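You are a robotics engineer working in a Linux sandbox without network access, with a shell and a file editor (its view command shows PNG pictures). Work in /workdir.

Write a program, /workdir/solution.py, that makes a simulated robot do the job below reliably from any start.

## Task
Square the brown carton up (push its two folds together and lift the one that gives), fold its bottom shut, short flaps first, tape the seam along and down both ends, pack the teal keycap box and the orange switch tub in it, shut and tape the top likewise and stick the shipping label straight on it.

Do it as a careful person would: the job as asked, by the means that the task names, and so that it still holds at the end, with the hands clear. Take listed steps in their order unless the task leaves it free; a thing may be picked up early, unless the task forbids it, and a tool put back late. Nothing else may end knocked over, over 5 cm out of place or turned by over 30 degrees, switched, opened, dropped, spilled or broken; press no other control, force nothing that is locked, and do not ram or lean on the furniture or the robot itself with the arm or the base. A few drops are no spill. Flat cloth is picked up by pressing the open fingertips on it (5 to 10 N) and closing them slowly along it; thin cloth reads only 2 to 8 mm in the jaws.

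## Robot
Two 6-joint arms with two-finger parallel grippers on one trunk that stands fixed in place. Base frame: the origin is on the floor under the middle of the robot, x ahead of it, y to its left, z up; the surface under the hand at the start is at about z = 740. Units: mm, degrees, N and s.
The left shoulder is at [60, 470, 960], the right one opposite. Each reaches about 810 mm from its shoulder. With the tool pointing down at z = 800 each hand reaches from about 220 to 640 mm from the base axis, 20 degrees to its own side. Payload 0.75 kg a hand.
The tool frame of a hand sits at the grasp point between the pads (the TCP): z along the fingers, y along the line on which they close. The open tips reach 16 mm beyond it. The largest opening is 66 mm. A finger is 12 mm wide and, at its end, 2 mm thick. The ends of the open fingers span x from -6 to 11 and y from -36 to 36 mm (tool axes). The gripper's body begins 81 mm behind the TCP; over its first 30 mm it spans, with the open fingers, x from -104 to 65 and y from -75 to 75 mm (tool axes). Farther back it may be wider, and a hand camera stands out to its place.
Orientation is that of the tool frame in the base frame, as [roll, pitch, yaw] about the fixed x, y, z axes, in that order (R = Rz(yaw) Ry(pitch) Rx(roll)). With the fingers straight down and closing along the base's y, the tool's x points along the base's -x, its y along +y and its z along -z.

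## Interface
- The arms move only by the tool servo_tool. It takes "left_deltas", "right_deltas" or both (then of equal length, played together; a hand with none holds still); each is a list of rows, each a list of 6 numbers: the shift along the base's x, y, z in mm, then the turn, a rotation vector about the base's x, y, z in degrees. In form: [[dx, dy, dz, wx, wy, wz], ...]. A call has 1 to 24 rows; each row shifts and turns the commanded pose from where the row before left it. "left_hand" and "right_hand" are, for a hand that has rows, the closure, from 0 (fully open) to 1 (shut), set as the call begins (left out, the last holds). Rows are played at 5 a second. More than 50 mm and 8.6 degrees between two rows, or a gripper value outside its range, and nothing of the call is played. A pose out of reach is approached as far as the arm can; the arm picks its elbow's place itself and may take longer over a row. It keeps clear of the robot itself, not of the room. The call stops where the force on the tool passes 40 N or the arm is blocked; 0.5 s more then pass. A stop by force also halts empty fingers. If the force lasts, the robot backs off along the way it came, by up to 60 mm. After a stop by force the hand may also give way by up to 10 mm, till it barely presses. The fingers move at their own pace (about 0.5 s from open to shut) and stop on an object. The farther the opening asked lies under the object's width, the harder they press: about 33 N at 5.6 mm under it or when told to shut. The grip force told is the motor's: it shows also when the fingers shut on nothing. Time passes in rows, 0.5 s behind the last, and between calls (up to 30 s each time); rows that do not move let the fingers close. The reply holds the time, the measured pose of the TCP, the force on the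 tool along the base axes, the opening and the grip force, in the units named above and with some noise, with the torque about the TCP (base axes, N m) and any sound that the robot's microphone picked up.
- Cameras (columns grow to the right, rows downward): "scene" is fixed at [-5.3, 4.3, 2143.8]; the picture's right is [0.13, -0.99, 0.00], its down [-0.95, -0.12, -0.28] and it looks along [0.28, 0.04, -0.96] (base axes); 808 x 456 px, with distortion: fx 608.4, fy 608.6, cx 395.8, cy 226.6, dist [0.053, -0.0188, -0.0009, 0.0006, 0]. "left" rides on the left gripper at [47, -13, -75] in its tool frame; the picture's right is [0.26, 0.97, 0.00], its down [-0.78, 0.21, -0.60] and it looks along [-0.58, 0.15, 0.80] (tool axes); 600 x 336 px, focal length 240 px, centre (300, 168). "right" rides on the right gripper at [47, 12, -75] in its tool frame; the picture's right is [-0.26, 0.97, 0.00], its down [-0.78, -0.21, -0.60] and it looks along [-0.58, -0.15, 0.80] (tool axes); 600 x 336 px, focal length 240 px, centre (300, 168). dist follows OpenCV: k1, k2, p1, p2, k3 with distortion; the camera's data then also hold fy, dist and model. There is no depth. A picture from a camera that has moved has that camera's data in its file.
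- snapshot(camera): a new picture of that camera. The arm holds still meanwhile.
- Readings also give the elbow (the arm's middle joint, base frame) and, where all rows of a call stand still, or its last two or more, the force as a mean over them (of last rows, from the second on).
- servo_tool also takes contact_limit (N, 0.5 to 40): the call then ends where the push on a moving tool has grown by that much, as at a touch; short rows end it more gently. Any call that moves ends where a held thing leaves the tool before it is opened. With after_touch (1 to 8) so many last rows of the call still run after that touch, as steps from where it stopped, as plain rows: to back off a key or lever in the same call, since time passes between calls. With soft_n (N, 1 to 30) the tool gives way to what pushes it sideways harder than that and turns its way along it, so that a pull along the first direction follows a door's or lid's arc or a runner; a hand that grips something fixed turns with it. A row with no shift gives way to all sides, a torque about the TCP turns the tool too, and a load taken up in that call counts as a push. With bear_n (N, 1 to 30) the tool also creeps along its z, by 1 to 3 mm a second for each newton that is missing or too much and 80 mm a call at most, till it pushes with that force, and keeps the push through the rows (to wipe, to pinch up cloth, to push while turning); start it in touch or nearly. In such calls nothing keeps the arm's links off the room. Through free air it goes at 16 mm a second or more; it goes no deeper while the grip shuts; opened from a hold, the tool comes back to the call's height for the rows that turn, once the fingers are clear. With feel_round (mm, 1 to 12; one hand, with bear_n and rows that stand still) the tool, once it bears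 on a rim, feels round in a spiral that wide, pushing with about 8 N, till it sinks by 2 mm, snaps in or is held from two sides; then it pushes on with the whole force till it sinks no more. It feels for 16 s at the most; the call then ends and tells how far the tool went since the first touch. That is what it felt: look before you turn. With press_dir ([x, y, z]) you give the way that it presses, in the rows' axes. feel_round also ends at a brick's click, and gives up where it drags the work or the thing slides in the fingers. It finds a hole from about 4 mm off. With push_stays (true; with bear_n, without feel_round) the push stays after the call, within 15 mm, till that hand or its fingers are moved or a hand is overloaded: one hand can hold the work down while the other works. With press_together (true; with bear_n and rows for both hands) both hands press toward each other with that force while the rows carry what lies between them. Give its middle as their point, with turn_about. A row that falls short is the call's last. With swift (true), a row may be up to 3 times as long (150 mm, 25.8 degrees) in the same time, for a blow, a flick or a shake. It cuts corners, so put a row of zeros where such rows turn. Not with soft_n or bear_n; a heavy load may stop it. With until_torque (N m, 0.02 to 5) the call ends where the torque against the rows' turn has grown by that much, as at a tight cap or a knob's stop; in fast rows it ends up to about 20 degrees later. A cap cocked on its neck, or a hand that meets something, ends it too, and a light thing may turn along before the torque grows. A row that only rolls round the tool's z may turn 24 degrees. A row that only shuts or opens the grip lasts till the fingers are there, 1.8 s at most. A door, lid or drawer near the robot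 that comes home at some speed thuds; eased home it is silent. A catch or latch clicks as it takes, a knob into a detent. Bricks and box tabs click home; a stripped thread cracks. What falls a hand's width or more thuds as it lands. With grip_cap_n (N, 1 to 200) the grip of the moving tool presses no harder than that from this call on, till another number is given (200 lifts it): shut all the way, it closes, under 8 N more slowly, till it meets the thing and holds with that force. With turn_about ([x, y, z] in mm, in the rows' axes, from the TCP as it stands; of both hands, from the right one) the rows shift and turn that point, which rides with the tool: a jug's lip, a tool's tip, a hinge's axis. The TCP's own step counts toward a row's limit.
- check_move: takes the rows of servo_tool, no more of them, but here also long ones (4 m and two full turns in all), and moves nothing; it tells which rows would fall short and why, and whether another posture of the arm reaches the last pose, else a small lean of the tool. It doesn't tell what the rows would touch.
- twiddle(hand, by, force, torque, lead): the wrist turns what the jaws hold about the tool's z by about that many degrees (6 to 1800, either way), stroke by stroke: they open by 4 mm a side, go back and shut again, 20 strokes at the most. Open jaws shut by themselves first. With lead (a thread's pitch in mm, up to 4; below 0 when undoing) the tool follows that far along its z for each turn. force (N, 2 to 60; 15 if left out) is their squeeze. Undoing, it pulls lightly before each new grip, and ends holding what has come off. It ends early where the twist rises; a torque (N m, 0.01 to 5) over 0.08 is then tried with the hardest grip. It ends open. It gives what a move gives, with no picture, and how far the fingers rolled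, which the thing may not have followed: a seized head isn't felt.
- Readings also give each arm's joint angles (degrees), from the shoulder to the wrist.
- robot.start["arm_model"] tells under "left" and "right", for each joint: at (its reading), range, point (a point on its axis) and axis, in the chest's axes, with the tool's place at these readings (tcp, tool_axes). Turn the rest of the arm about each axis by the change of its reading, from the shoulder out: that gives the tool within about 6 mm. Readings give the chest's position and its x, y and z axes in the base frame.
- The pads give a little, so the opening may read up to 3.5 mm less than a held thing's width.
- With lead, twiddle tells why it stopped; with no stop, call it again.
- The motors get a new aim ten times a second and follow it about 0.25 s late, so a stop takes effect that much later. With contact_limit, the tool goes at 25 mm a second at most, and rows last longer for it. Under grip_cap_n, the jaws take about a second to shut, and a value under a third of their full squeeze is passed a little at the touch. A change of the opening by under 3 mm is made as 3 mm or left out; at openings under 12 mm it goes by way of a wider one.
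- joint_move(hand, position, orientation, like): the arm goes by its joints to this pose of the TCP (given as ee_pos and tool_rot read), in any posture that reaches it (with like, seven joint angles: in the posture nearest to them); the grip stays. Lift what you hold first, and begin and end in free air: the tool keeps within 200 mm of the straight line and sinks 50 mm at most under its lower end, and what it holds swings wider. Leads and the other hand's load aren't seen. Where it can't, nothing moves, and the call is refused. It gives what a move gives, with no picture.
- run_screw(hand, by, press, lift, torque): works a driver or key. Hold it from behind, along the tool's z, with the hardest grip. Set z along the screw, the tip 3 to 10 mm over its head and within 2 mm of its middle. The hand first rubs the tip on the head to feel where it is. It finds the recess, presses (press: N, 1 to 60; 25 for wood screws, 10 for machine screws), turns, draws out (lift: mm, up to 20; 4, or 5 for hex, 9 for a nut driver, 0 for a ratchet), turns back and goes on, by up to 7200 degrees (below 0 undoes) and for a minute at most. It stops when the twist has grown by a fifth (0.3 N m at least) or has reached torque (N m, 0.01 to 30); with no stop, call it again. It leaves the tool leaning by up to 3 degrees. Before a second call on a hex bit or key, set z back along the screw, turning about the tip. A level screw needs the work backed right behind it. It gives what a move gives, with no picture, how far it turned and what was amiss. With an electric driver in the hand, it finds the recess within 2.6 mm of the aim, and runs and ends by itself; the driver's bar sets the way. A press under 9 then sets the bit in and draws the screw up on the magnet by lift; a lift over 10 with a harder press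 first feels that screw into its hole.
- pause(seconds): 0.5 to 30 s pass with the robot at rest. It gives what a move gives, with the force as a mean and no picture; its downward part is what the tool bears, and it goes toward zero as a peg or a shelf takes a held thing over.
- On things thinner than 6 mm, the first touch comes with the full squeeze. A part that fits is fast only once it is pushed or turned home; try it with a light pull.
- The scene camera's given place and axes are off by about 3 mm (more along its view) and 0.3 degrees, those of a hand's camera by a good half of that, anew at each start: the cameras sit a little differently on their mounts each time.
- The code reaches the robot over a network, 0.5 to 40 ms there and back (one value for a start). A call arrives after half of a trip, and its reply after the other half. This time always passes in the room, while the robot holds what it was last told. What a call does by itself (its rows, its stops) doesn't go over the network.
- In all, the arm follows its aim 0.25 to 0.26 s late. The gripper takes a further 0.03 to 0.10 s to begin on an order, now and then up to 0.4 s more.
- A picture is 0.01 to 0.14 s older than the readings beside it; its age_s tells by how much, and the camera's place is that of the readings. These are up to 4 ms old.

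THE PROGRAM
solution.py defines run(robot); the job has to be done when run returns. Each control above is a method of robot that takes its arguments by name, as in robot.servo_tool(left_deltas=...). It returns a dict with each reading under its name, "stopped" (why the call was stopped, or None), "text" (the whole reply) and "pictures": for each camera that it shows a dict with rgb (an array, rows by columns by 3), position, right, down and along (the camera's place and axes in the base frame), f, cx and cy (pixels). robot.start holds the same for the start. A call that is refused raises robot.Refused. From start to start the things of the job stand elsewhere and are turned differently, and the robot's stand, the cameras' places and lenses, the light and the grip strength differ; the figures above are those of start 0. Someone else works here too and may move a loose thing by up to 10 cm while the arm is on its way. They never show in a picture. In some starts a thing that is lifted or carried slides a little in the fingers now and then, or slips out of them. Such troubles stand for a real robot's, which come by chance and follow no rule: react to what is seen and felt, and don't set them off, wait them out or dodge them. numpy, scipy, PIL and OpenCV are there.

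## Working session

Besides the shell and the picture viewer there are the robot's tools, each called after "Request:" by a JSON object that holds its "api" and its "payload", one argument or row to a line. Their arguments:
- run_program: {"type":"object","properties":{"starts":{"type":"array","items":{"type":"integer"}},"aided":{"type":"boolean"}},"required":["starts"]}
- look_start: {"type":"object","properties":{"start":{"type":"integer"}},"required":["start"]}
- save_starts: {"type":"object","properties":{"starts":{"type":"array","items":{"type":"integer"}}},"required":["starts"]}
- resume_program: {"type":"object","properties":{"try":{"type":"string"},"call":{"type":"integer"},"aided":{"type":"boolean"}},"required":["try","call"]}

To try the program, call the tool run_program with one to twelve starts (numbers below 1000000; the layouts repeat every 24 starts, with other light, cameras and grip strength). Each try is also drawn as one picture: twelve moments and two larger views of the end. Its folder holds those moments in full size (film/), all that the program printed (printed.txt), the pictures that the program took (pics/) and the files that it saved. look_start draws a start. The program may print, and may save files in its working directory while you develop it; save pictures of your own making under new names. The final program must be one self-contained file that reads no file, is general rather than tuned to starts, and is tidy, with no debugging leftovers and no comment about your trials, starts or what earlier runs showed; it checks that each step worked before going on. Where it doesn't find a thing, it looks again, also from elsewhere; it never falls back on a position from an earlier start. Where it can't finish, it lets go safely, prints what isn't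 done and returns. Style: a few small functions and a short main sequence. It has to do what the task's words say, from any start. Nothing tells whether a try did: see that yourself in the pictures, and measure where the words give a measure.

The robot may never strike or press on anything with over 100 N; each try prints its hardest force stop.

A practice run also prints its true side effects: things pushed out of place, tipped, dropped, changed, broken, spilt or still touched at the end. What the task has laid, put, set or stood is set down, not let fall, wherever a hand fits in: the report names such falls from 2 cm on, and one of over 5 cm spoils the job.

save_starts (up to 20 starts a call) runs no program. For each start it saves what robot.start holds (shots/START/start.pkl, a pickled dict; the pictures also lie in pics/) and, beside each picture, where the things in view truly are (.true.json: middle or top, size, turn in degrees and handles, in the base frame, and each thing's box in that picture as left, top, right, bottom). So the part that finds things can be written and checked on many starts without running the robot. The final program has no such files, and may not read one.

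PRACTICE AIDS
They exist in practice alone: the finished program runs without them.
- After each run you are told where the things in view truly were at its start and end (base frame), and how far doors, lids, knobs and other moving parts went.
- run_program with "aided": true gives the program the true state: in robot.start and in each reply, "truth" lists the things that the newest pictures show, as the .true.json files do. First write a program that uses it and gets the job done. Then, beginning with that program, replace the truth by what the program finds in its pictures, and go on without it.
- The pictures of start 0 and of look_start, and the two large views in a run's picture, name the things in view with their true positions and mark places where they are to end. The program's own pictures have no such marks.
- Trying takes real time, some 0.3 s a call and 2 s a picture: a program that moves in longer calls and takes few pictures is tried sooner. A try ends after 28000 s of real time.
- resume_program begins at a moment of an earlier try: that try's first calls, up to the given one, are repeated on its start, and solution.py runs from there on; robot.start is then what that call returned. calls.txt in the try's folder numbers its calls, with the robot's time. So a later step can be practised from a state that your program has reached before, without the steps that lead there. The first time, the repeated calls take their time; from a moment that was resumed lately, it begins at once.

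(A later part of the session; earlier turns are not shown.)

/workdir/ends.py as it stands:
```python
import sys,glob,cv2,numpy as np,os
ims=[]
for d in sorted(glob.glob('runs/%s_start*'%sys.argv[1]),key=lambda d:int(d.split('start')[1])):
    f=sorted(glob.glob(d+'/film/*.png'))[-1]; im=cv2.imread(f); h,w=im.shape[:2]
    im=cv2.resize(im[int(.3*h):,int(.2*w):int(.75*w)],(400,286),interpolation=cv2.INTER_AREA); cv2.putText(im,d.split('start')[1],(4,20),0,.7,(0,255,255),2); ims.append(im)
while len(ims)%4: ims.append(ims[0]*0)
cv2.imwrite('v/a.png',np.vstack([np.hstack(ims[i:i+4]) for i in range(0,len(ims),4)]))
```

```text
truly, at the start (base frame, mm): teal keycap box middle [319.0, -69.0, 756.0], turned -81.0 degrees; brown carton inside top [390.0, 281.0, 818.0], turned -114.0 degrees; orange switch tub middle [424.0, -154.0, 771.0], turned -77.0 degrees; shipping label middle [599.0, 20.0, 815.0], turned -110.0 degrees; brown carton right top flap middle [427.0, 68.0, 744.0], turned to -0.0 degrees (shut 90.0, open 0.0); brown carton back top flap middle [442.0, 94.0, 751.0], turned to 0.0 degrees (shut 90.0, open 0.0); brown carton back wall middle [366.0, 128.0, 751.0], turned to 178.0 degrees (shut 90.0, open 0.0); brown carton back bottom flap middle [289.0, 162.0, 751.0], turned to 0.0 degrees (shut 90.0, open 0.0); brown carton left bottom flap middle [366.0, 325.0, 748.0], turned to 0.0 degrees (shut 90.0, open 0.0); brown carton left wall middle [439.0, 292.0, 748.0], turned to 2.0 degrees (shut 90.0, open 0.0); brown carton front bottom flap middle [350.0, 299.0, 742.0], turned to 0.0 degrees (shut 90.0, open 0.0); brown carton left top flap middle [512.0, 260.0, 748.0], turned to 0.0 degrees (shut 90.0, open 0.0); label feeder middle [630.0, 9.0, 777.0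], turned -110.0 degrees; brown carton front top flap middle [503.0, 231.0, 742.0], turned to 0.0 degrees (shut 90.0, open 0.0); blue tape gun middle [448.0, 527.0, 769.0], turned 15.0 degrees
truly, at the end (base frame, mm): brown carton middle [326.0, 121.0, 787.0], turned 42.0 degrees; shipping label middle [394.0, 45.0, 835.0], turned -49.0 degrees; sticker roll middle [366.0, -500.0, 752.0], turned 90.0 degrees; blue tape gun middle [456.0, 531.0, 769.0], turned 17.0 degrees; teal t-shirt middle [550.0, -755.0, 742.0], its own corners (two of the hem, then the upper outer ends) [[281.0, -586.0, 742.0], [300.0, -950.0, 743.0], [691.0, -1022.0, 743.0], [662.0, -474.0, 743.0]], the middle of its top edge [774.0, -743.0, 742.0], 100% lying open; brown carton front top flap middle [351.0, 93.0, 833.0], turned to 90.1 degrees (shut 90.0, open 0.0); brown carton right top flap middle [430.0, 111.0, 829.0], turned to 89.8 degrees (shut 90.0, open 0.0); brown carton right wall middle [458.0, 137.0, 787.0], turned to 88.8 degrees (shut 90.0, open 0.0)
truly, parts that move: brown carton right top flap turns from 90 (shut) to 0 (open) degrees: -0 at the start, -0.1 to 107.4 on the way, 89.8 at the end; brown carton back top flap turns from 90 (shut) to 0 (open) degrees: 0 at the start, -80.7 to 90.3 on the way, 90.1 at the end; brown carton back wall turns from 90 (shut) to 0 (open) degrees: 178 at the start, 87.8 to 178 on the way, 91.2 at the end; brown carton back bottom flap turns from 90 (shut) to 0 (open) degrees: 0 at the start, -0.6 to 90.3 on the way, 90 at the end; brown carton left bottom flap turns from 90 (shut) to 0 (open) degrees: 0 at the start, 0 to 108.5 on the way, 89.7 at the end; brown carton left wall turns from 90 (shut) to 0 (open) degrees: 2 at the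 start, 2 to 92.2 on the way, 88.8 at the end; brown carton front bottom flap turns from 90 (shut) to 0 (open) degrees: 0 at the start, -3.8 to 90.3 on the way, 90 at the end; brown carton left top flap turns from 90 (shut) to 0 (open) degrees: 0 at the start, 0 to 109.3 on the way, 89.8 at the end

start 124: the program ran to its end; ended at 1309 s after 807 calls; force stops 0; side effects: none; picture: runs/113_start124/film.png
truly, at the start (base frame, mm): teal keycap box middle [411.0, -232.0, 756.0], turned -144.0 degrees; brown carton inside top [414.0, 258.0, 818.0], turned -54.0 degrees; orange switch tub middle [458.0, -50.0, 771.0], turned 177.0 degrees; shipping label middle [634.0, -121.0, 815.0], turned -101.0 degrees; sticker roll middle [416.0, -500.0, 752.0], turned 90.0 degrees; brown carton left bottom flap middle [363.0, 259.0, 748.0], turned to 0.0 degrees (shut 90.0, open 0.0); brown carton front bottom flap middle [378.0, 232.0, 742.0], turned to 0.0 degrees (shut 90.0, open 0.0); brown carton left wall middle [428.0, 306.0, 748.0], turned to 2.0 degrees (shut 90.0, open 0.0); brown carton back bottom flap middle [466.0, 111.0, 751.0], turned to 0.0 degrees (shut 90.0, open 0.0); teal t-shirt middle [600.0, -754.0, 742.0], its own corners (two of the hem, then the upper outer ends) [[331.0, -586.0, 742.0], [351.0, -950.0, 743.0], [742.0, -1022.0, 743.0], [713.0, -473.0, 743.0]], the middle of its top edge [824.0, -742.0, 742.0], 100% lying open; brown carton left top flap middle [492.0, 353.0, 748.0], turned to 0.0 degrees (shut 90.0, open 0.0); brown carton front top flap middle [513.0, 331.0, 742.0], turned to 0.0 degrees (shut 90.0, open 0.0); brown carton back wall middle [534.0, 160.0, 751.0], turned to 178.0 degrees (shut 90.0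, open 0.0); brown carton right bottom flap middle [487.0, 89.0, 744.0], turned to -0.0 degrees (shut 90.0, open 0.0); brown carton back top flap middle [601.0, 210.0, 751.0], turned to 0.0 degrees (shut 90.0, open 0.0); brown carton right top flap middle [616.0, 183.0, 744.0], turned to -0.0 degrees (shut 90.0, open 0.0)
truly, at the end (base frame, mm): brown carton middle [344.0, 134.0, 787.0], turned 41.0 degrees; shipping label middle [375.0, 94.0, 835.0], turned -49.0 degrees; sticker roll middle [416.0, -500.0, 752.0], turned 90.0 degrees; blue tape gun middle [512.0, 545.0, 769.0], turned 15.0 degrees; brown carton front top flap middle [369.0, 105.0, 833.0], turned to 90.2 degrees (shut 90.0, open 0.0); brown carton right top flap middle [448.0, 121.0, 829.0], turned to 89.9 degrees (shut 90.0, open 0.0); brown carton right wall middle [477.0, 147.0, 787.0], turned to 88.6 degrees (shut 90.0, open 0.0); teal t-shirt middle [600.0, -754.0, 742.0], its own corners (two of the hem, then the upper outer ends) [[331.0, -586.0, 742.0], [351.0, -950.0, 743.0], [742.0, -1022.0, 743.0], [713.0, -473.0, 743.0]], the middle of its top edge [824.0, -742.0, 742.0], 100% lying open
truly, parts that move: brown carton left bottom flap turns from 90 (shut) to 0 (open) degrees: 0 at the start, 0 to 111 on the way, 89.7 at the end; brown carton front bottom flap turns from 90 (shut) to 0 (open) degrees: 0 at the start, -4.8 to 90.3 on the way, 90 at the end; brown carton left wall turns from 90 (shut) to 0 (open) degrees: 2 at the start, 2 to 92.5 on the way, 88.6 at the end; brown carton back bottom flap turns from 90 (shut) to 0 (open) degrees: 0 at the start, -0.6 to 90.3 on the way, 90 at the end; brown carton left top flap turns from 90 (shut) to 0 (open) degrees: 0 at the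 start, 0 to 103.6 on the way, 89.9 at the end; brown carton front top flap turns from 90 (shut) to 0 (open) degrees: 0 at the start, -82.2 to 90.3 on the way, 90.2 at the end; brown carton back wall turns from 90 (shut) to 0 (open) degrees: 178 at the start, 87.5 to 178 on the way, 91.4 at the end; brown carton right bottom flap turns from 90 (shut) to 0 (open) degrees: -0 at the start, -0.1 to 102.7 on the way, 89.7 at the end
the carton does not go where it is needed: trying again

start 125: the program ran to its end; ended at 1239 s after 759 calls; force stops 0; side effects: none; picture: runs/113_start125/film.png
truly, at the start (base frame, mm): teal keycap box middle [340.0, -69.0, 756.0], turned 139.0 degrees; brown carton inside top [442.0, 386.0, 818.0], turned -120.0 degrees; orange switch tub middle [363.0, 65.0, 771.0], turned 155.0 degrees; shipping label middle [546.0, 20.0, 815.0], turned -103.0 degrees; brown carton left bottom flap middle [422.0, 433.0, 748.0], turned to 0.0 degrees (shut 90.0, open 0.0); brown carton front bottom flap middle [404.0, 409.0, 742.0], turned to 0.0 degrees (shut 90.0, open 0.0); brown carton back bottom flap middle [328.0, 280.0, 751.0], turned to 0.0 degrees (shut 90.0, open 0.0); brown carton right wall middle [385.0, 211.0, 744.0], turned to 2.0 degrees (shut 90.0, open 0.0); brown carton left wall middle [491.0, 392.0, 748.0], turned to 2.0 degrees (shut 90.0, open 0.0); brown carton right bottom flap middle [316.0, 252.0, 744.0], turned to -0.0 degrees (shut 90.0, open 0.0); brown carton right top flap middle [454.0, 171.0, 744.0], turned to -0.0 degrees (shut 90.0, open 0.0); brown carton back wall middle [400.0, 237.0, 751.0], turned to 178.0 degrees (shut 90.0, open 0.0); brown carton back top flap middle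 [472.0, 195.0, 751.0], turned to 0.0 degrees (shut 90.0, open 0.0); blue tape gun middle [438.0, 599.0, 769.0], turned 14.0 degrees; brown carton left top flap middle [560.0, 352.0, 748.0], turned to 0.0 degrees (shut 90.0, open 0.0); brown carton front top flap middle [548.0, 324.0, 742.0], turned to 0.0 degrees (shut 90.0, open 0.0)
truly, at the end (base frame, mm): brown carton middle [309.0, 128.0, 787.0], turned 44.0 degrees; shipping label middle [371.0, 46.0, 835.0], turned -39.0 degrees; sticker roll middle [316.0, -400.0, 752.0], turned 90.0 degrees; teal t-shirt middle [500.0, -654.0, 742.0], its own corners (two of the hem, then the upper outer ends) [[231.0, -486.0, 742.0], [251.0, -850.0, 743.0], [642.0, -922.0, 743.0], [613.0, -374.0, 743.0]], the middle of its top edge [724.0, -643.0, 742.0], 100% lying open; blue tape gun middle [448.0, 590.0, 769.0], turned 4.0 degrees; brown carton right top flap middle [413.0, 122.0, 829.0], turned to 89.9 degrees (shut 90.0, open 0.0); brown carton front top flap middle [335.0, 101.0, 833.0], turned to 90.2 degrees (shut 90.0, open 0.0); brown carton right wall middle [440.0, 150.0, 787.0], turned to 88.8 degrees (shut 90.0, open 0.0); badge tub middle [296.0, -905.0, 760.0], turned -90.0 degrees
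truly, parts that move: brown carton left bottom flap turns from 90 (shut) to 0 (open) degrees: 0 at the start, 0 to 107.9 on the way, 89.7 at the end; brown carton front bottom flap turns from 90 (shut) to 0 (open) degrees: 0 at the start, -4.2 to 90.3 on the way, 90 at the end; brown carton back bottom flap turns from 90 (shut) to 0 (open) degrees: 0 at the start, -0.7 to 90.3 on the way, 90 at the end; brown carton right wall turns from 90 (shut) to 0 (open) degrees: 2 at the start, 2 to 91.6 on the way, 88.8 at the end; brown carton left wall turns from 90 (shut) to 0 (open) degrees: 2 at the start, 2 to 91.6 on the way, 88.8 at the end; brown carton right bottom flap turns from 90 (shut) to 0 (open) degrees: -0 at the start, -0 to 106 on the way, 89.7 at the end; brown carton right top flap turns from 90 (shut) to 0 (open) degrees: -0 at the start, -0.1 to 104.4 on the way, 89.9 at the end; brown carton back wall turns from 90 (shut) to 0 (open) degrees: 178 at the start, 88.4 to 178 on the way, 91.2 at the end
Not done as asked: the label sits askew.

start 126: the program ran to its end; ended at 1303 s after 766 calls; force stops 0; side effects: none; picture: runs/113_start126/film.png
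truly, at the start (base frame, mm): teal keycap box middle [399.0, -127.0, 756.0], turned -76.0 degrees; brown carton inside top [302.0, 359.0, 818.0], turned -73.0 degrees; orange switch tub middle [393.0, 6.0, 771.0], turned -75.0 degrees; shipping label middle [556.0, 65.0, 815.0], turned -102.0 degrees; teal t-shirt middle [500.0, -654.0, 742.0], its own corners (two of the hem, then the upper outer ends) [[231.0, -486.0, 742.0], [251.0, -850.0, 743.0], [642.0, -922.0, 743.0], [613.0, -374.0, 743.0]], the middle of its top edge [724.0, -643.0, 742.0], 100% lying open; brown carton left bottom flap middle [254.0, 376.0, 748.0], turned to 0.0 degrees (shut 90.0, open 0.0); brown carton left wall middle [330.0, 400.0, 748.0], turned to 2.0 degrees (shut 90.0, open 0.0); brown carton front bottom flap middle [259.0, 346.0, 742.0], turned to 0.0 degrees (shut 90.0, open 0.0); brown carton left top flap middle [407.0, 423.0, 748.0], turned to 0.0 degrees (shut 90.0, open 0.0); brown carton front top flap middle [419.0, 396.0, 742.0], turned to 0.0 degrees (shut 90.0, open 0.0); brown carton back bottom flap middle [304.0, 203.0, 751.0], turned to 0.0 degrees (shut 90.0, open 0.0); brown carton back wall middle [384.0, 228.0, 751.0], turned to 178.0 degrees (shut 90.0, open 0.0); brown carton right bottom flap middle [317.0, 175.0, 744.0], turned to -0.0 degrees (shut 90.0, open 0.0); brown carton back top flap middle [464.0, 253.0, 751.0], turned to 0.0 degrees (shut 90.0, open 0.0); brown carton right wall middle [393.0, 199.0, 744.0], turned to 2.0 degrees (shut 90.0, open 0.0); blue tape gun middle [419.0, 614.0, 769.0], turned 11.0 degrees
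truly, at the end (base frame, mm): brown carton middle [285.0, 167.0, 787.0], turned 38.0 degrees; shipping label middle [348.0, 83.0, 835.0], turned -50.0 degrees; sticker roll middle [316.0, -400.0, 752.0], turned 90.0 degrees; teal t-shirt middle [500.0, -654.0, 742.0], its own corners (two of the hem, then the upper outer ends) [[231.0, -486.0, 742.0], [251.0, -850.0, 743.0], [642.0, -922.0, 743.0], [613.0, -374.0, 743.0]], the middle of its top edge [724.0, -643.0, 742.0], 100% lying open; blue tape gun middle [427.0, 617.0, 769.0], turned 11.0 degrees; brown carton right top flap middle [388.0, 149.0, 829.0], turned to 89.9 degrees (shut 90.0, open 0.0); brown carton front top flap middle [309.0, 137.0, 833.0], turned to 90.2 degrees (shut 90.0, open 0.0); brown carton right wall middle [418.0, 173.0, 787.0], turned to 89.1 degrees (shut 90.0, open 0.0); badge tub middle [296.0, -905.0, 760.0], turned -90.0 degrees; brown carton back top flap middle [358.0, 78.0, 833.0], turned to 90.2 degrees (shut 90.0, open 0.0); brown carton left top flap middle [279.0, 65.0, 829.0], turned to 89.9 degrees (shut 90.0, open 0.0)
truly, parts that move: brown carton left bottom flap turns from 90 (shut) to 0 (open) degrees: 0 at the start, 0 to 109.2 on the way, 89.7 at the end; brown carton left wall turns from 90 (shut) to 0 (open) degrees: 2 at the start, 2 to 92 on the way, 89.1 at the end; brown carton front bottom flap turns from 90 (shut) to 0 (open) degrees: 0 at the start, -4 to 90.3 on the way, 90 at the end; brown carton left top flap turns from 90 (shut) to 0 (open) degrees: 0 at the start, 0 to 105.7 on the way, 89.9 at the end; brown carton front top flap turns from 90 (shut) to 0 (open) degrees: 0 at the start, -80.7 to 90.3 on the way, 90.2 at the end; brown carton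 back bottom flap turns from 90 (shut) to 0 (open) degrees: 0 at the start, -0.6 to 90.3 on the way, 90 at the end; brown carton back wall turns from 90 (shut) to 0 (open) degrees: 178 at the start, 88 to 178 on the way, 90.9 at the end; brown carton right bottom flap turns from 90 (shut) to 0 (open) degrees: -0 at the start, -0.2 to 100.9 on the way, 89.7 at the end

start 127: the program ran to its end; ended at 1211 s after 737 calls; force stops 0; side effects: none; picture: runs/113_start127/film.png
truly, at the start (base frame, mm): teal keycap box middle [325.0, -173.0, 756.0], turned 81.0 degrees; brown carton inside top [406.0, 270.0, 818.0], turned -90.0 degrees; orange switch tub middle [390.0, -36.0, 771.0], turned -117.0 degrees; shipping label middle [554.0, -105.0, 815.0], turned -90.0 degrees; brown carton left wall middle [446.0, 300.0, 748.0], turned to 2.0 degrees (shut 90.0, open 0.0); brown carton left bottom flap middle [366.0, 300.0, 748.0], turned to 0.0 degrees (shut 90.0, open 0.0); blue tape gun middle [430.0, 489.0, 769.0], turned 10.0 degrees; brown carton front bottom flap middle [362.0, 270.0, 742.0], turned to 0.0 degrees (shut 90.0, open 0.0); brown carton left top flap middle [526.0, 300.0, 748.0], turned to 0.0 degrees (shut 90.0, open 0.0); brown carton front top flap middle [530.0, 270.0, 742.0], turned to 0.0 degrees (shut 90.0, open 0.0); brown carton right bottom flap middle [366.0, 90.0, 744.0], turned to -0.0 degrees (shut 90.0, open 0.0); brown carton back bottom flap middle [362.0, 120.0, 751.0], turned to 0.0 degrees (shut 90.0, open 0.0); brown carton right wall middle [446.0, 90.0, 744.0], turned to 2.0 degrees (shut 90.0, open 0.0); brown carton back wall middle [446.0, 120.0, 751.0], turned to 178.0 degrees (shut 90.0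, open 0.0); label feeder middle [587.0, -105.0, 777.0], turned -90.0 degrees; brown carton back top flap middle [530.0, 120.0, 751.0], turned to 0.0 degrees (shut 90.0, open 0.0)
truly, at the end (base frame, mm): brown carton middle [322.0, 128.0, 787.0], turned 43.0 degrees; shipping label middle [350.0, 86.0, 835.0], turned -46.0 degrees; sticker roll middle [366.0, -500.0, 752.0], turned 90.0 degrees; blue tape gun middle [436.0, 493.0, 769.0], turned 14.0 degrees; brown carton front top flap middle [348.0, 100.0, 833.0], turned to 90.2 degrees (shut 90.0, open 0.0); brown carton right top flap middle [427.0, 119.0, 829.0], turned to 89.9 degrees (shut 90.0, open 0.0); teal t-shirt middle [550.0, -755.0, 742.0], its own corners (two of the hem, then the upper outer ends) [[281.0, -586.0, 742.0], [300.0, -950.0, 743.0], [691.0, -1022.0, 743.0], [662.0, -474.0, 743.0]], the middle of its top edge [774.0, -743.0, 742.0], 100% lying open; brown carton right wall middle [454.0, 145.0, 787.0], turned to 88.7 degrees (shut 90.0, open 0.0)
truly, parts that move: brown carton left wall turns from 90 (shut) to 0 (open) degrees: 2 at the start, 2 to 91.5 on the way, 88.7 at the end; brown carton left bottom flap turns from 90 (shut) to 0 (open) degrees: 0 at the start, 0 to 109.6 on the way, 89.7 at the end; brown carton front bottom flap turns from 90 (shut) to 0 (open) degrees: 0 at the start, -4.8 to 90.3 on the way, 89.9 at the end; brown carton left top flap turns from 90 (shut) to 0 (open) degrees: 0 at the start, 0 to 107.2 on the way, 89.9 at the end; brown carton front top flap turns from 90 (shut) to 0 (open) degrees: 0 at the start, -79.7 to 90.3 on the way, 90.2 at the end; brown carton right bottom flap turns from 90 (shut) to 0 (open) degrees: -0 at the start,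 -0 to 103.3 on the way, 89.7 at the end; brown carton back bottom flap turns from 90 (shut) to 0 (open) degrees: 0 at the start, -0.9 to 90.3 on the way, 90 at the end; brown carton right wall turns from 90 (shut) to 0 (open) degrees: 2 at the start, 2 to 91.5 on the way, 88.7 at the end

start 128: the program ran to its end; ended at 1259 s after 771 calls; force stops 0; side effects: none; picture: runs/113_start128/film.png
truly, at the start (base frame, mm): teal keycap box middle [301.0, -158.0, 756.0], turned 91.0 degrees; brown carton inside top [409.0, 114.0, 818.0], turned 14.0 degrees; orange switch tub middle [465.0, -48.0, 771.0], turned -63.0 degrees; shipping label middle [580.0, -97.0, 815.0], turned -91.0 degrees; brown carton left top flap middle [351.0, 223.0, 748.0], turned to 0.0 degrees (shut 90.0, open 0.0); brown carton front top flap middle [379.0, 233.0, 742.0], turned to 0.0 degrees (shut 90.0, open 0.0); brown carton left wall middle [370.0, 145.0, 748.0], turned to 2.0 degrees (shut 90.0, open 0.0); brown carton left bottom flap middle [389.0, 67.0, 748.0], turned to 0.0 degrees (shut 90.0, open 0.0); brown carton front bottom flap middle [419.0, 71.0, 742.0], turned to 0.0 degrees (shut 90.0, open 0.0); brown carton back top flap middle [525.0, 269.0, 751.0], turned to 0.0 degrees (shut 90.0, open 0.0); brown carton back wall middle [545.0, 188.0, 751.0], turned to 178.0 degrees (shut 90.0, open 0.0); label feeder middle [613.0, -97.0, 777.0], turned -91.0 degrees; brown carton back bottom flap middle [565.0, 106.0, 751.0], turned to 0.0 degrees (shut 90.0, open 0.0)
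truly, at the end (base frame, mm): brown carton middle [326.0, 114.0, 787.0], turned 40.0 degrees; shipping label middle [361.0, 72.0, 835.0], turned -52.0 degrees; sticker roll middle [366.0, -450.0, 752.0], turned 90.0 degrees; blue tape gun middle [547.0, 530.0, 769.0], turned 27.0 degrees; teal t-shirt middle [550.0, -704.0, 742.0], its own corners (two of the hem, then the upper outer ends) [[281.0, -536.0, 742.0], [301.0, -900.0, 743.0], [692.0, -972.0, 743.0], [663.0, -424.0, 743.0]], the middle of its top edge [774.0, -693.0, 742.0], 100% lying open; brown carton front top flap middle [351.0, 85.0, 833.0], turned to 90.2 degrees (shut 90.0, open 0.0); brown carton right top flap middle [430.0, 99.0, 829.0], turned to 89.9 degrees (shut 90.0, open 0.0); brown carton right wall middle [459.0, 124.0, 787.0], turned to 88.8 degrees (shut 90.0, open 0.0)
truly, parts that move: brown carton left top flap turns from 90 (shut) to 0 (open) degrees: 0 at the start, 0 to 108.8 on the way, 89.9 at the end; brown carton front top flap turns from 90 (shut) to 0 (open) degrees: 0 at the start, -79.4 to 90.3 on the way, 90.2 at the end; brown carton left wall turns from 90 (shut) to 0 (open) degrees: 2 at the start, 2 to 93.1 on the way, 88.8 at the end; brown carton left bottom flap turns from 90 (shut) to 0 (open) degrees: 0 at the start, 0 to 108.5 on the way, 89.7 at the end; brown carton front bottom flap turns from 90 (shut) to 0 (open) degrees: 0 at the start, -6 to 90.3 on the way, 90 at the end; brown carton back top flap turns from 90 (shut) to 0 (open) degrees: 0 at the start, -79.6 to 90.3 on the way, 90.2 at the end; brown carton back wall turns from 90 (shut) to 0 (open) degrees: 178 at the start, 87 to 178 on the way, 91.2 at the end; brown carton back bottom flap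 turns from 90 (shut) to 0 (open) degrees: 0 at the start, -0.6 to 90.3 on the way, 90 at the end

start 129: the program ran to its end; ended at 1848 s after 1082 calls; force stops 0; side effects: none; picture: runs/113_start129/film.png
truly, at the start (base frame, mm): teal keycap box middle [364.0, -174.0, 756.0], turned 49.0 degrees; brown carton inside top [472.0, 248.0, 818.0], turned -95.0 degrees; orange switch tub middle [513.0, -202.0, 771.0], turned -179.0 degrees; shipping label middle [604.0, -105.0, 815.0], turned -90.0 degrees; brown carton right bottom flap middle [417.0, 72.0, 744.0], turned to -0.0 degrees (shut 90.0, open 0.0); brown carton back bottom flap middle [415.0, 103.0, 751.0], turned to 0.0 degrees (shut 90.0, open 0.0); brown carton back wall middle [499.0, 96.0, 751.0], turned to 178.0 degrees (shut 90.0, open 0.0); brown carton left bottom flap middle [434.0, 282.0, 748.0], turned to 0.0 degrees (shut 90.0, open 0.0); brown carton front bottom flap middle [428.0, 252.0, 742.0], turned to 0.0 degrees (shut 90.0, open 0.0); label feeder middle [637.0, -105.0, 777.0], turned -90.0 degrees; brown carton back top flap middle [583.0, 89.0, 751.0], turned to 0.0 degrees (shut 90.0, open 0.0); brown carton left wall middle [514.0, 275.0, 748.0], turned to 2.0 degrees (shut 90.0, open 0.0); brown carton left top flap middle [593.0, 269.0, 748.0], turned to 0.0 degrees (shut 90.0, open 0.0); brown carton front top flap middle [595.0, 238.0, 742.0], turned to 0.0 degrees (shut 90.0, open 0.0); blue tape gun middle [480.0, 489.0, 769.0], turned 10.0 degrees
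truly, at the end (base frame, mm): brown carton middle [332.0, 126.0, 787.0], turned 42.0 degrees; shipping label middle [368.0, 84.0, 835.0], turned -50.0 degrees; sticker roll middle [416.0, -500.0, 752.0], turned 90.0 degrees; blue tape gun middle [496.0, 496.0, 769.0], turned 12.0 degrees; brown carton front top flap middle [357.0, 98.0, 833.0], turned to 90.2 degrees (shut 90.0, open 0.0); brown carton right top flap middle [436.0, 115.0, 829.0], turned to 89.9 degrees (shut 90.0, open 0.0); brown carton right wall middle [464.0, 142.0, 787.0], turned to 88.4 degrees (shut 90.0, open 0.0)
truly, parts that move: brown carton right bottom flap turns from 90 (shut) to 0 (open) degrees: -0 at the start, -0 to 111.3 on the way, 89.7 at the end; brown carton back bottom flap turns from 90 (shut) to 0 (open) degrees: 0 at the start, -1.1 to 90.3 on the way, 90 at the end; brown carton back wall turns from 90 (shut) to 0 (open) degrees: 178 at the start, 88.6 to 178 on the way, 91.6 at the end; brown carton left bottom flap turns from 90 (shut) to 0 (open) degrees: 0 at the start, 0 to 114.6 on the way, 89.7 at the end; brown carton front bottom flap turns from 90 (shut) to 0 (open) degrees: 0 at the start, -5.6 to 90.3 on the way, 90 at the end; brown carton back top flap turns from 90 (shut) to 0 (open) degrees: 0 at the start, -76.7 to 90.3 on the way, 90.1 at the end; brown carton left wall turns from 90 (shut) to 0 (open) degrees: 2 at the start, 2 to 91.4 on the way, 88.4 at the end; brown carton left top flap turns from 90 (shut) to 0 (open) degrees: 0 at the start, 0 to 110.5 on the way, 89.9 at the end
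the tape does not cover the seam and both ends: trying again
the tape does not catch on the carton: trying again
the tape does not catch on the carton: trying again

start 130: the program ran to its end; ended at 1387 s after 850 calls; force stops 0; side effects: none; picture: runs/113_start130/film.png
truly, at the start (base frame, mm): brown carton middle [450.0, 317.0, 742.0], turned 8.0 degrees; teal keycap box middle [337.0, -155.0, 756.0], turned -174.0 degrees; brown carton inside top [455.0, 277.0, 818.0], turned 8.0 degrees; orange switch tub middle [354.0, 69.0, 771.0], turned -106.0 degrees; shipping label middle [569.0, 70.0, 815.0], turned -71.0 degrees; brown carton left top flap middle [409.0, 392.0, 748.0], turned to 0.0 degrees (shut 90.0, open 0.0); brown carton front top flap middle [439.0, 400.0, 742.0], turned to 0.1 degrees (shut 90.0, open 0.0); brown carton left wall middle [420.0, 313.0, 748.0], turned to 2.0 degrees (shut 90.0, open 0.0); blue tape gun middle [467.0, 554.0, 769.0], turned 2.0 degrees; label feeder middle [600.0, 81.0, 777.0], turned -71.0 degrees; brown carton left bottom flap middle [431.0, 233.0, 748.0], turned to 0.0 degrees (shut 90.0, open 0.0); brown carton front bottom flap middle [461.0, 234.0, 742.0], turned to 0.0 degrees (shut 90.0, open 0.0); brown carton back top flap middle [587.0, 420.0, 751.0], turned to 0.0 degrees (shut 90.0, open 0.0); brown carton back wall middle [599.0, 337.0, 751.0], turned to 178.0 degrees (shut 90.0, open 0.0); brown carton back bottom flap middle [610.0, 254.0, 751.0], turned to 0.0 degrees (shut 90.0, open 0.0)
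truly, at the end (base frame, mm): brown carton middle [296.0, 146.0, 787.0], turned 43.0 degrees; shipping label middle [330.0, 106.0, 835.0], turned -48.0 degrees; sticker roll middle [366.0, -450.0, 752.0], turned 90.0 degrees; blue tape gun middle [482.0, 551.0, 769.0], turned -4.0 degrees; brown carton right top flap middle [400.0, 138.0, 829.0], turned to 89.8 degrees (shut 90.0, open 0.0); brown carton front top flap middle [322.0, 118.0, 833.0], turned to 90.2 degrees (shut 90.0, open 0.0); teal t-shirt middle [550.0, -705.0, 742.0], its own corners (two of the hem, then the upper outer ends) [[281.0, -536.0, 742.0], [300.0, -900.0, 743.0], [691.0, -972.0, 743.0], [662.0, -424.0, 743.0]], the middle of its top edge [774.0, -693.0, 742.0], 100% lying open; brown carton right wall middle [428.0, 164.0, 787.0], turned to 88.8 degrees (shut 90.0, open 0.0); brown carton back top flap middle [378.0, 64.0, 833.0], turned to 90.1 degrees (shut 90.0, open 0.0)
truly, parts that move: brown carton left top flap turns from 90 (shut) to 0 (open) degrees: 0 at the start, 0 to 108.2 on the way, 89.8 at the end; brown carton front top flap turns from 90 (shut) to 0 (open) degrees: 0.1 at the start, -78.8 to 90.3 on the way, 90.2 at the end; brown carton left wall turns from 90 (shut) to 0 (open) degrees: 2 at the start, 2 to 90.4 on the way, 88.8 at the end; brown carton left bottom flap turns from 90 (shut) to 0 (open) degrees: 0 at the start, 0 to 110.6 on the way, 89.7 at the end; brown carton front bottom flap turns from 90 (shut) to 0 (open) degrees: 0 at the start, -6.9 to 90.3 on the way, 90 at the end; brown carton back top flap turns from 90 (shut) to 0 (open) degrees: 0 at the start, -79.1 to 90.3 on the way, 90.1 at the end; brown carton back wall turns from 90 (shut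) to 0 (open) degrees: 178 at the start, 89.6 to 178 on the way, 91.2 at the end; brown carton back bottom flap turns from 90 (shut) to 0 (open) degrees: 0 at the start, -0.6 to 90.3 on the way, 90 at the end

start 131: the program ran to its end; ended at 1203 s after 747 calls; force stops 0; side effects: none; picture: runs/113_start131/film.png
truly, at the start (base frame, mm): teal keycap box middle [320.0, -137.0, 756.0], turned -95.0 degrees; brown carton inside top [339.0, 173.0, 818.0], turned -59.0 degrees; orange switch tub middle [428.0, -144.0, 771.0], turned 175.0 degrees; shipping label middle [555.0, -90.0, 815.0], turned -74.0 degrees; brown carton back bottom flap middle [377.0, 22.0, 751.0], turned to 0.0 degrees (shut 90.0, open 0.0); brown carton left bottom flap middle [289.0, 179.0, 748.0], turned to 0.0 degrees (shut 90.0, open 0.0); brown carton front bottom flap middle [301.0, 151.0, 742.0], turned to 0.0 degrees (shut 90.0, open 0.0); brown carton left wall middle [357.0, 220.0, 748.0], turned to 2.0 degrees (shut 90.0, open 0.0); brown carton back wall middle [449.0, 65.0, 751.0], turned to 178.0 degrees (shut 90.0, open 0.0); label feeder middle [587.0, -81.0, 777.0], turned -74.0 degrees; brown carton left top flap middle [426.0, 260.0, 748.0], turned to 0.0 degrees (shut 90.0, open 0.0); brown carton front top flap middle [445.0, 236.0, 742.0], turned to 0.0 degrees (shut 90.0, open 0.0); brown carton back top flap middle [521.0, 108.0, 751.0], turned to 0.0 degrees (shut 90.0, open 0.0)
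truly, at the end (base frame, mm): brown carton middle [332.0, 127.0, 787.0], turned 42.0 degrees; shipping label middle [358.0, 81.0, 835.0], turned -47.0 degrees; sticker roll middle [366.0, -500.0, 752.0], turned 90.0 degrees; blue tape gun middle [446.0, 520.0, 769.0], turned 16.0 degrees; teal t-shirt middle [550.0, -754.0, 742.0], its own corners (two of the hem, then the upper outer ends) [[281.0, -586.0, 742.0], [301.0, -950.0, 743.0], [692.0, -1022.0, 743.0], [663.0, -474.0, 743.0]], the middle of its top edge [774.0, -743.0, 742.0], 100% lying open; brown carton front top flap middle [358.0, 99.0, 833.0], turned to 90.2 degrees (shut 90.0, open 0.0); brown carton right top flap middle [436.0, 116.0, 829.0], turned to 89.9 degrees (shut 90.0, open 0.0); brown carton right wall middle [464.0, 142.0, 787.0], turned to 88.7 degrees (shut 90.0, open 0.0)
truly, parts that move: brown carton back bottom flap turns from 90 (shut) to 0 (open) degrees: 0 at the start, -0.7 to 90.3 on the way, 90 at the end; brown carton left bottom flap turns from 90 (shut) to 0 (open) degrees: 0 at the start, 0 to 111.6 on the way, 89.7 at the end; brown carton front bottom flap turns from 90 (shut) to 0 (open) degrees: 0 at the start, -4.9 to 90.3 on the way, 90 at the end; brown carton left wall turns from 90 (shut) to 0 (open) degrees: 2 at the start, 2 to 91.1 on the way, 88.7 at the end; brown carton back wall turns from 90 (shut) to 0 (open) degrees: 178 at the start, 88.9 to 178 on the way, 91.3 at the end; brown carton left top flap turns from 90 (shut) to 0 (open) degrees: 0 at the start, 0 to 106.4 on the way, 89.9 at the end; brown carton front top flap turns from 90 (shut) to 0 (open) degrees: 0 at the start, -81.5 to 90.3 on the way, 90.2 at the end; brown carton back top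 flap turns from 90 (shut) to 0 (open) degrees: 0 at the start, -77.9 to 90.3 on the way, 90.1 at the end
```

```bash
cd /workdir; python3 ends.py 113; ls runs/113_start125 runs/113_start125/film; ls runs/113_start125/pics | tail -20; cat runs/113_start12[0459]/printed.txt
```

```text
runs/113_start125:
calls.txt
film
film.png
pics
printed.txt
solution.py

runs/113_start125/film:
00_0s.png
01_117s.png
02_190s.png
03_395s.png
04_564s.png
05_685s.png
06_804s.png
07_921s.png
08_1001s.png
09_1115s.png
10_1143s.png
11_1239s.png
728_right.json
728_right.png
731_scene.json
731_scene.png
732_right.json
732_right.png
748_scene.json
748_scene.png
749_left.json
749_left.png
752_scene.json
752_scene.png
753_left.json
753_left.png
773_scene.json
773_scene.png
774_left.json
774_left.png
775_right.json
775_right.png
the tape does not catch on the carton: trying again
the tape does not catch on the carton: trying again
the carton does not go where it is needed: trying again
Not done as asked: the label sits askew.
the tape does not cover the seam and both ends: trying again
the tape does not catch on the carton: trying again
the tape does not catch on the carton: trying again
```

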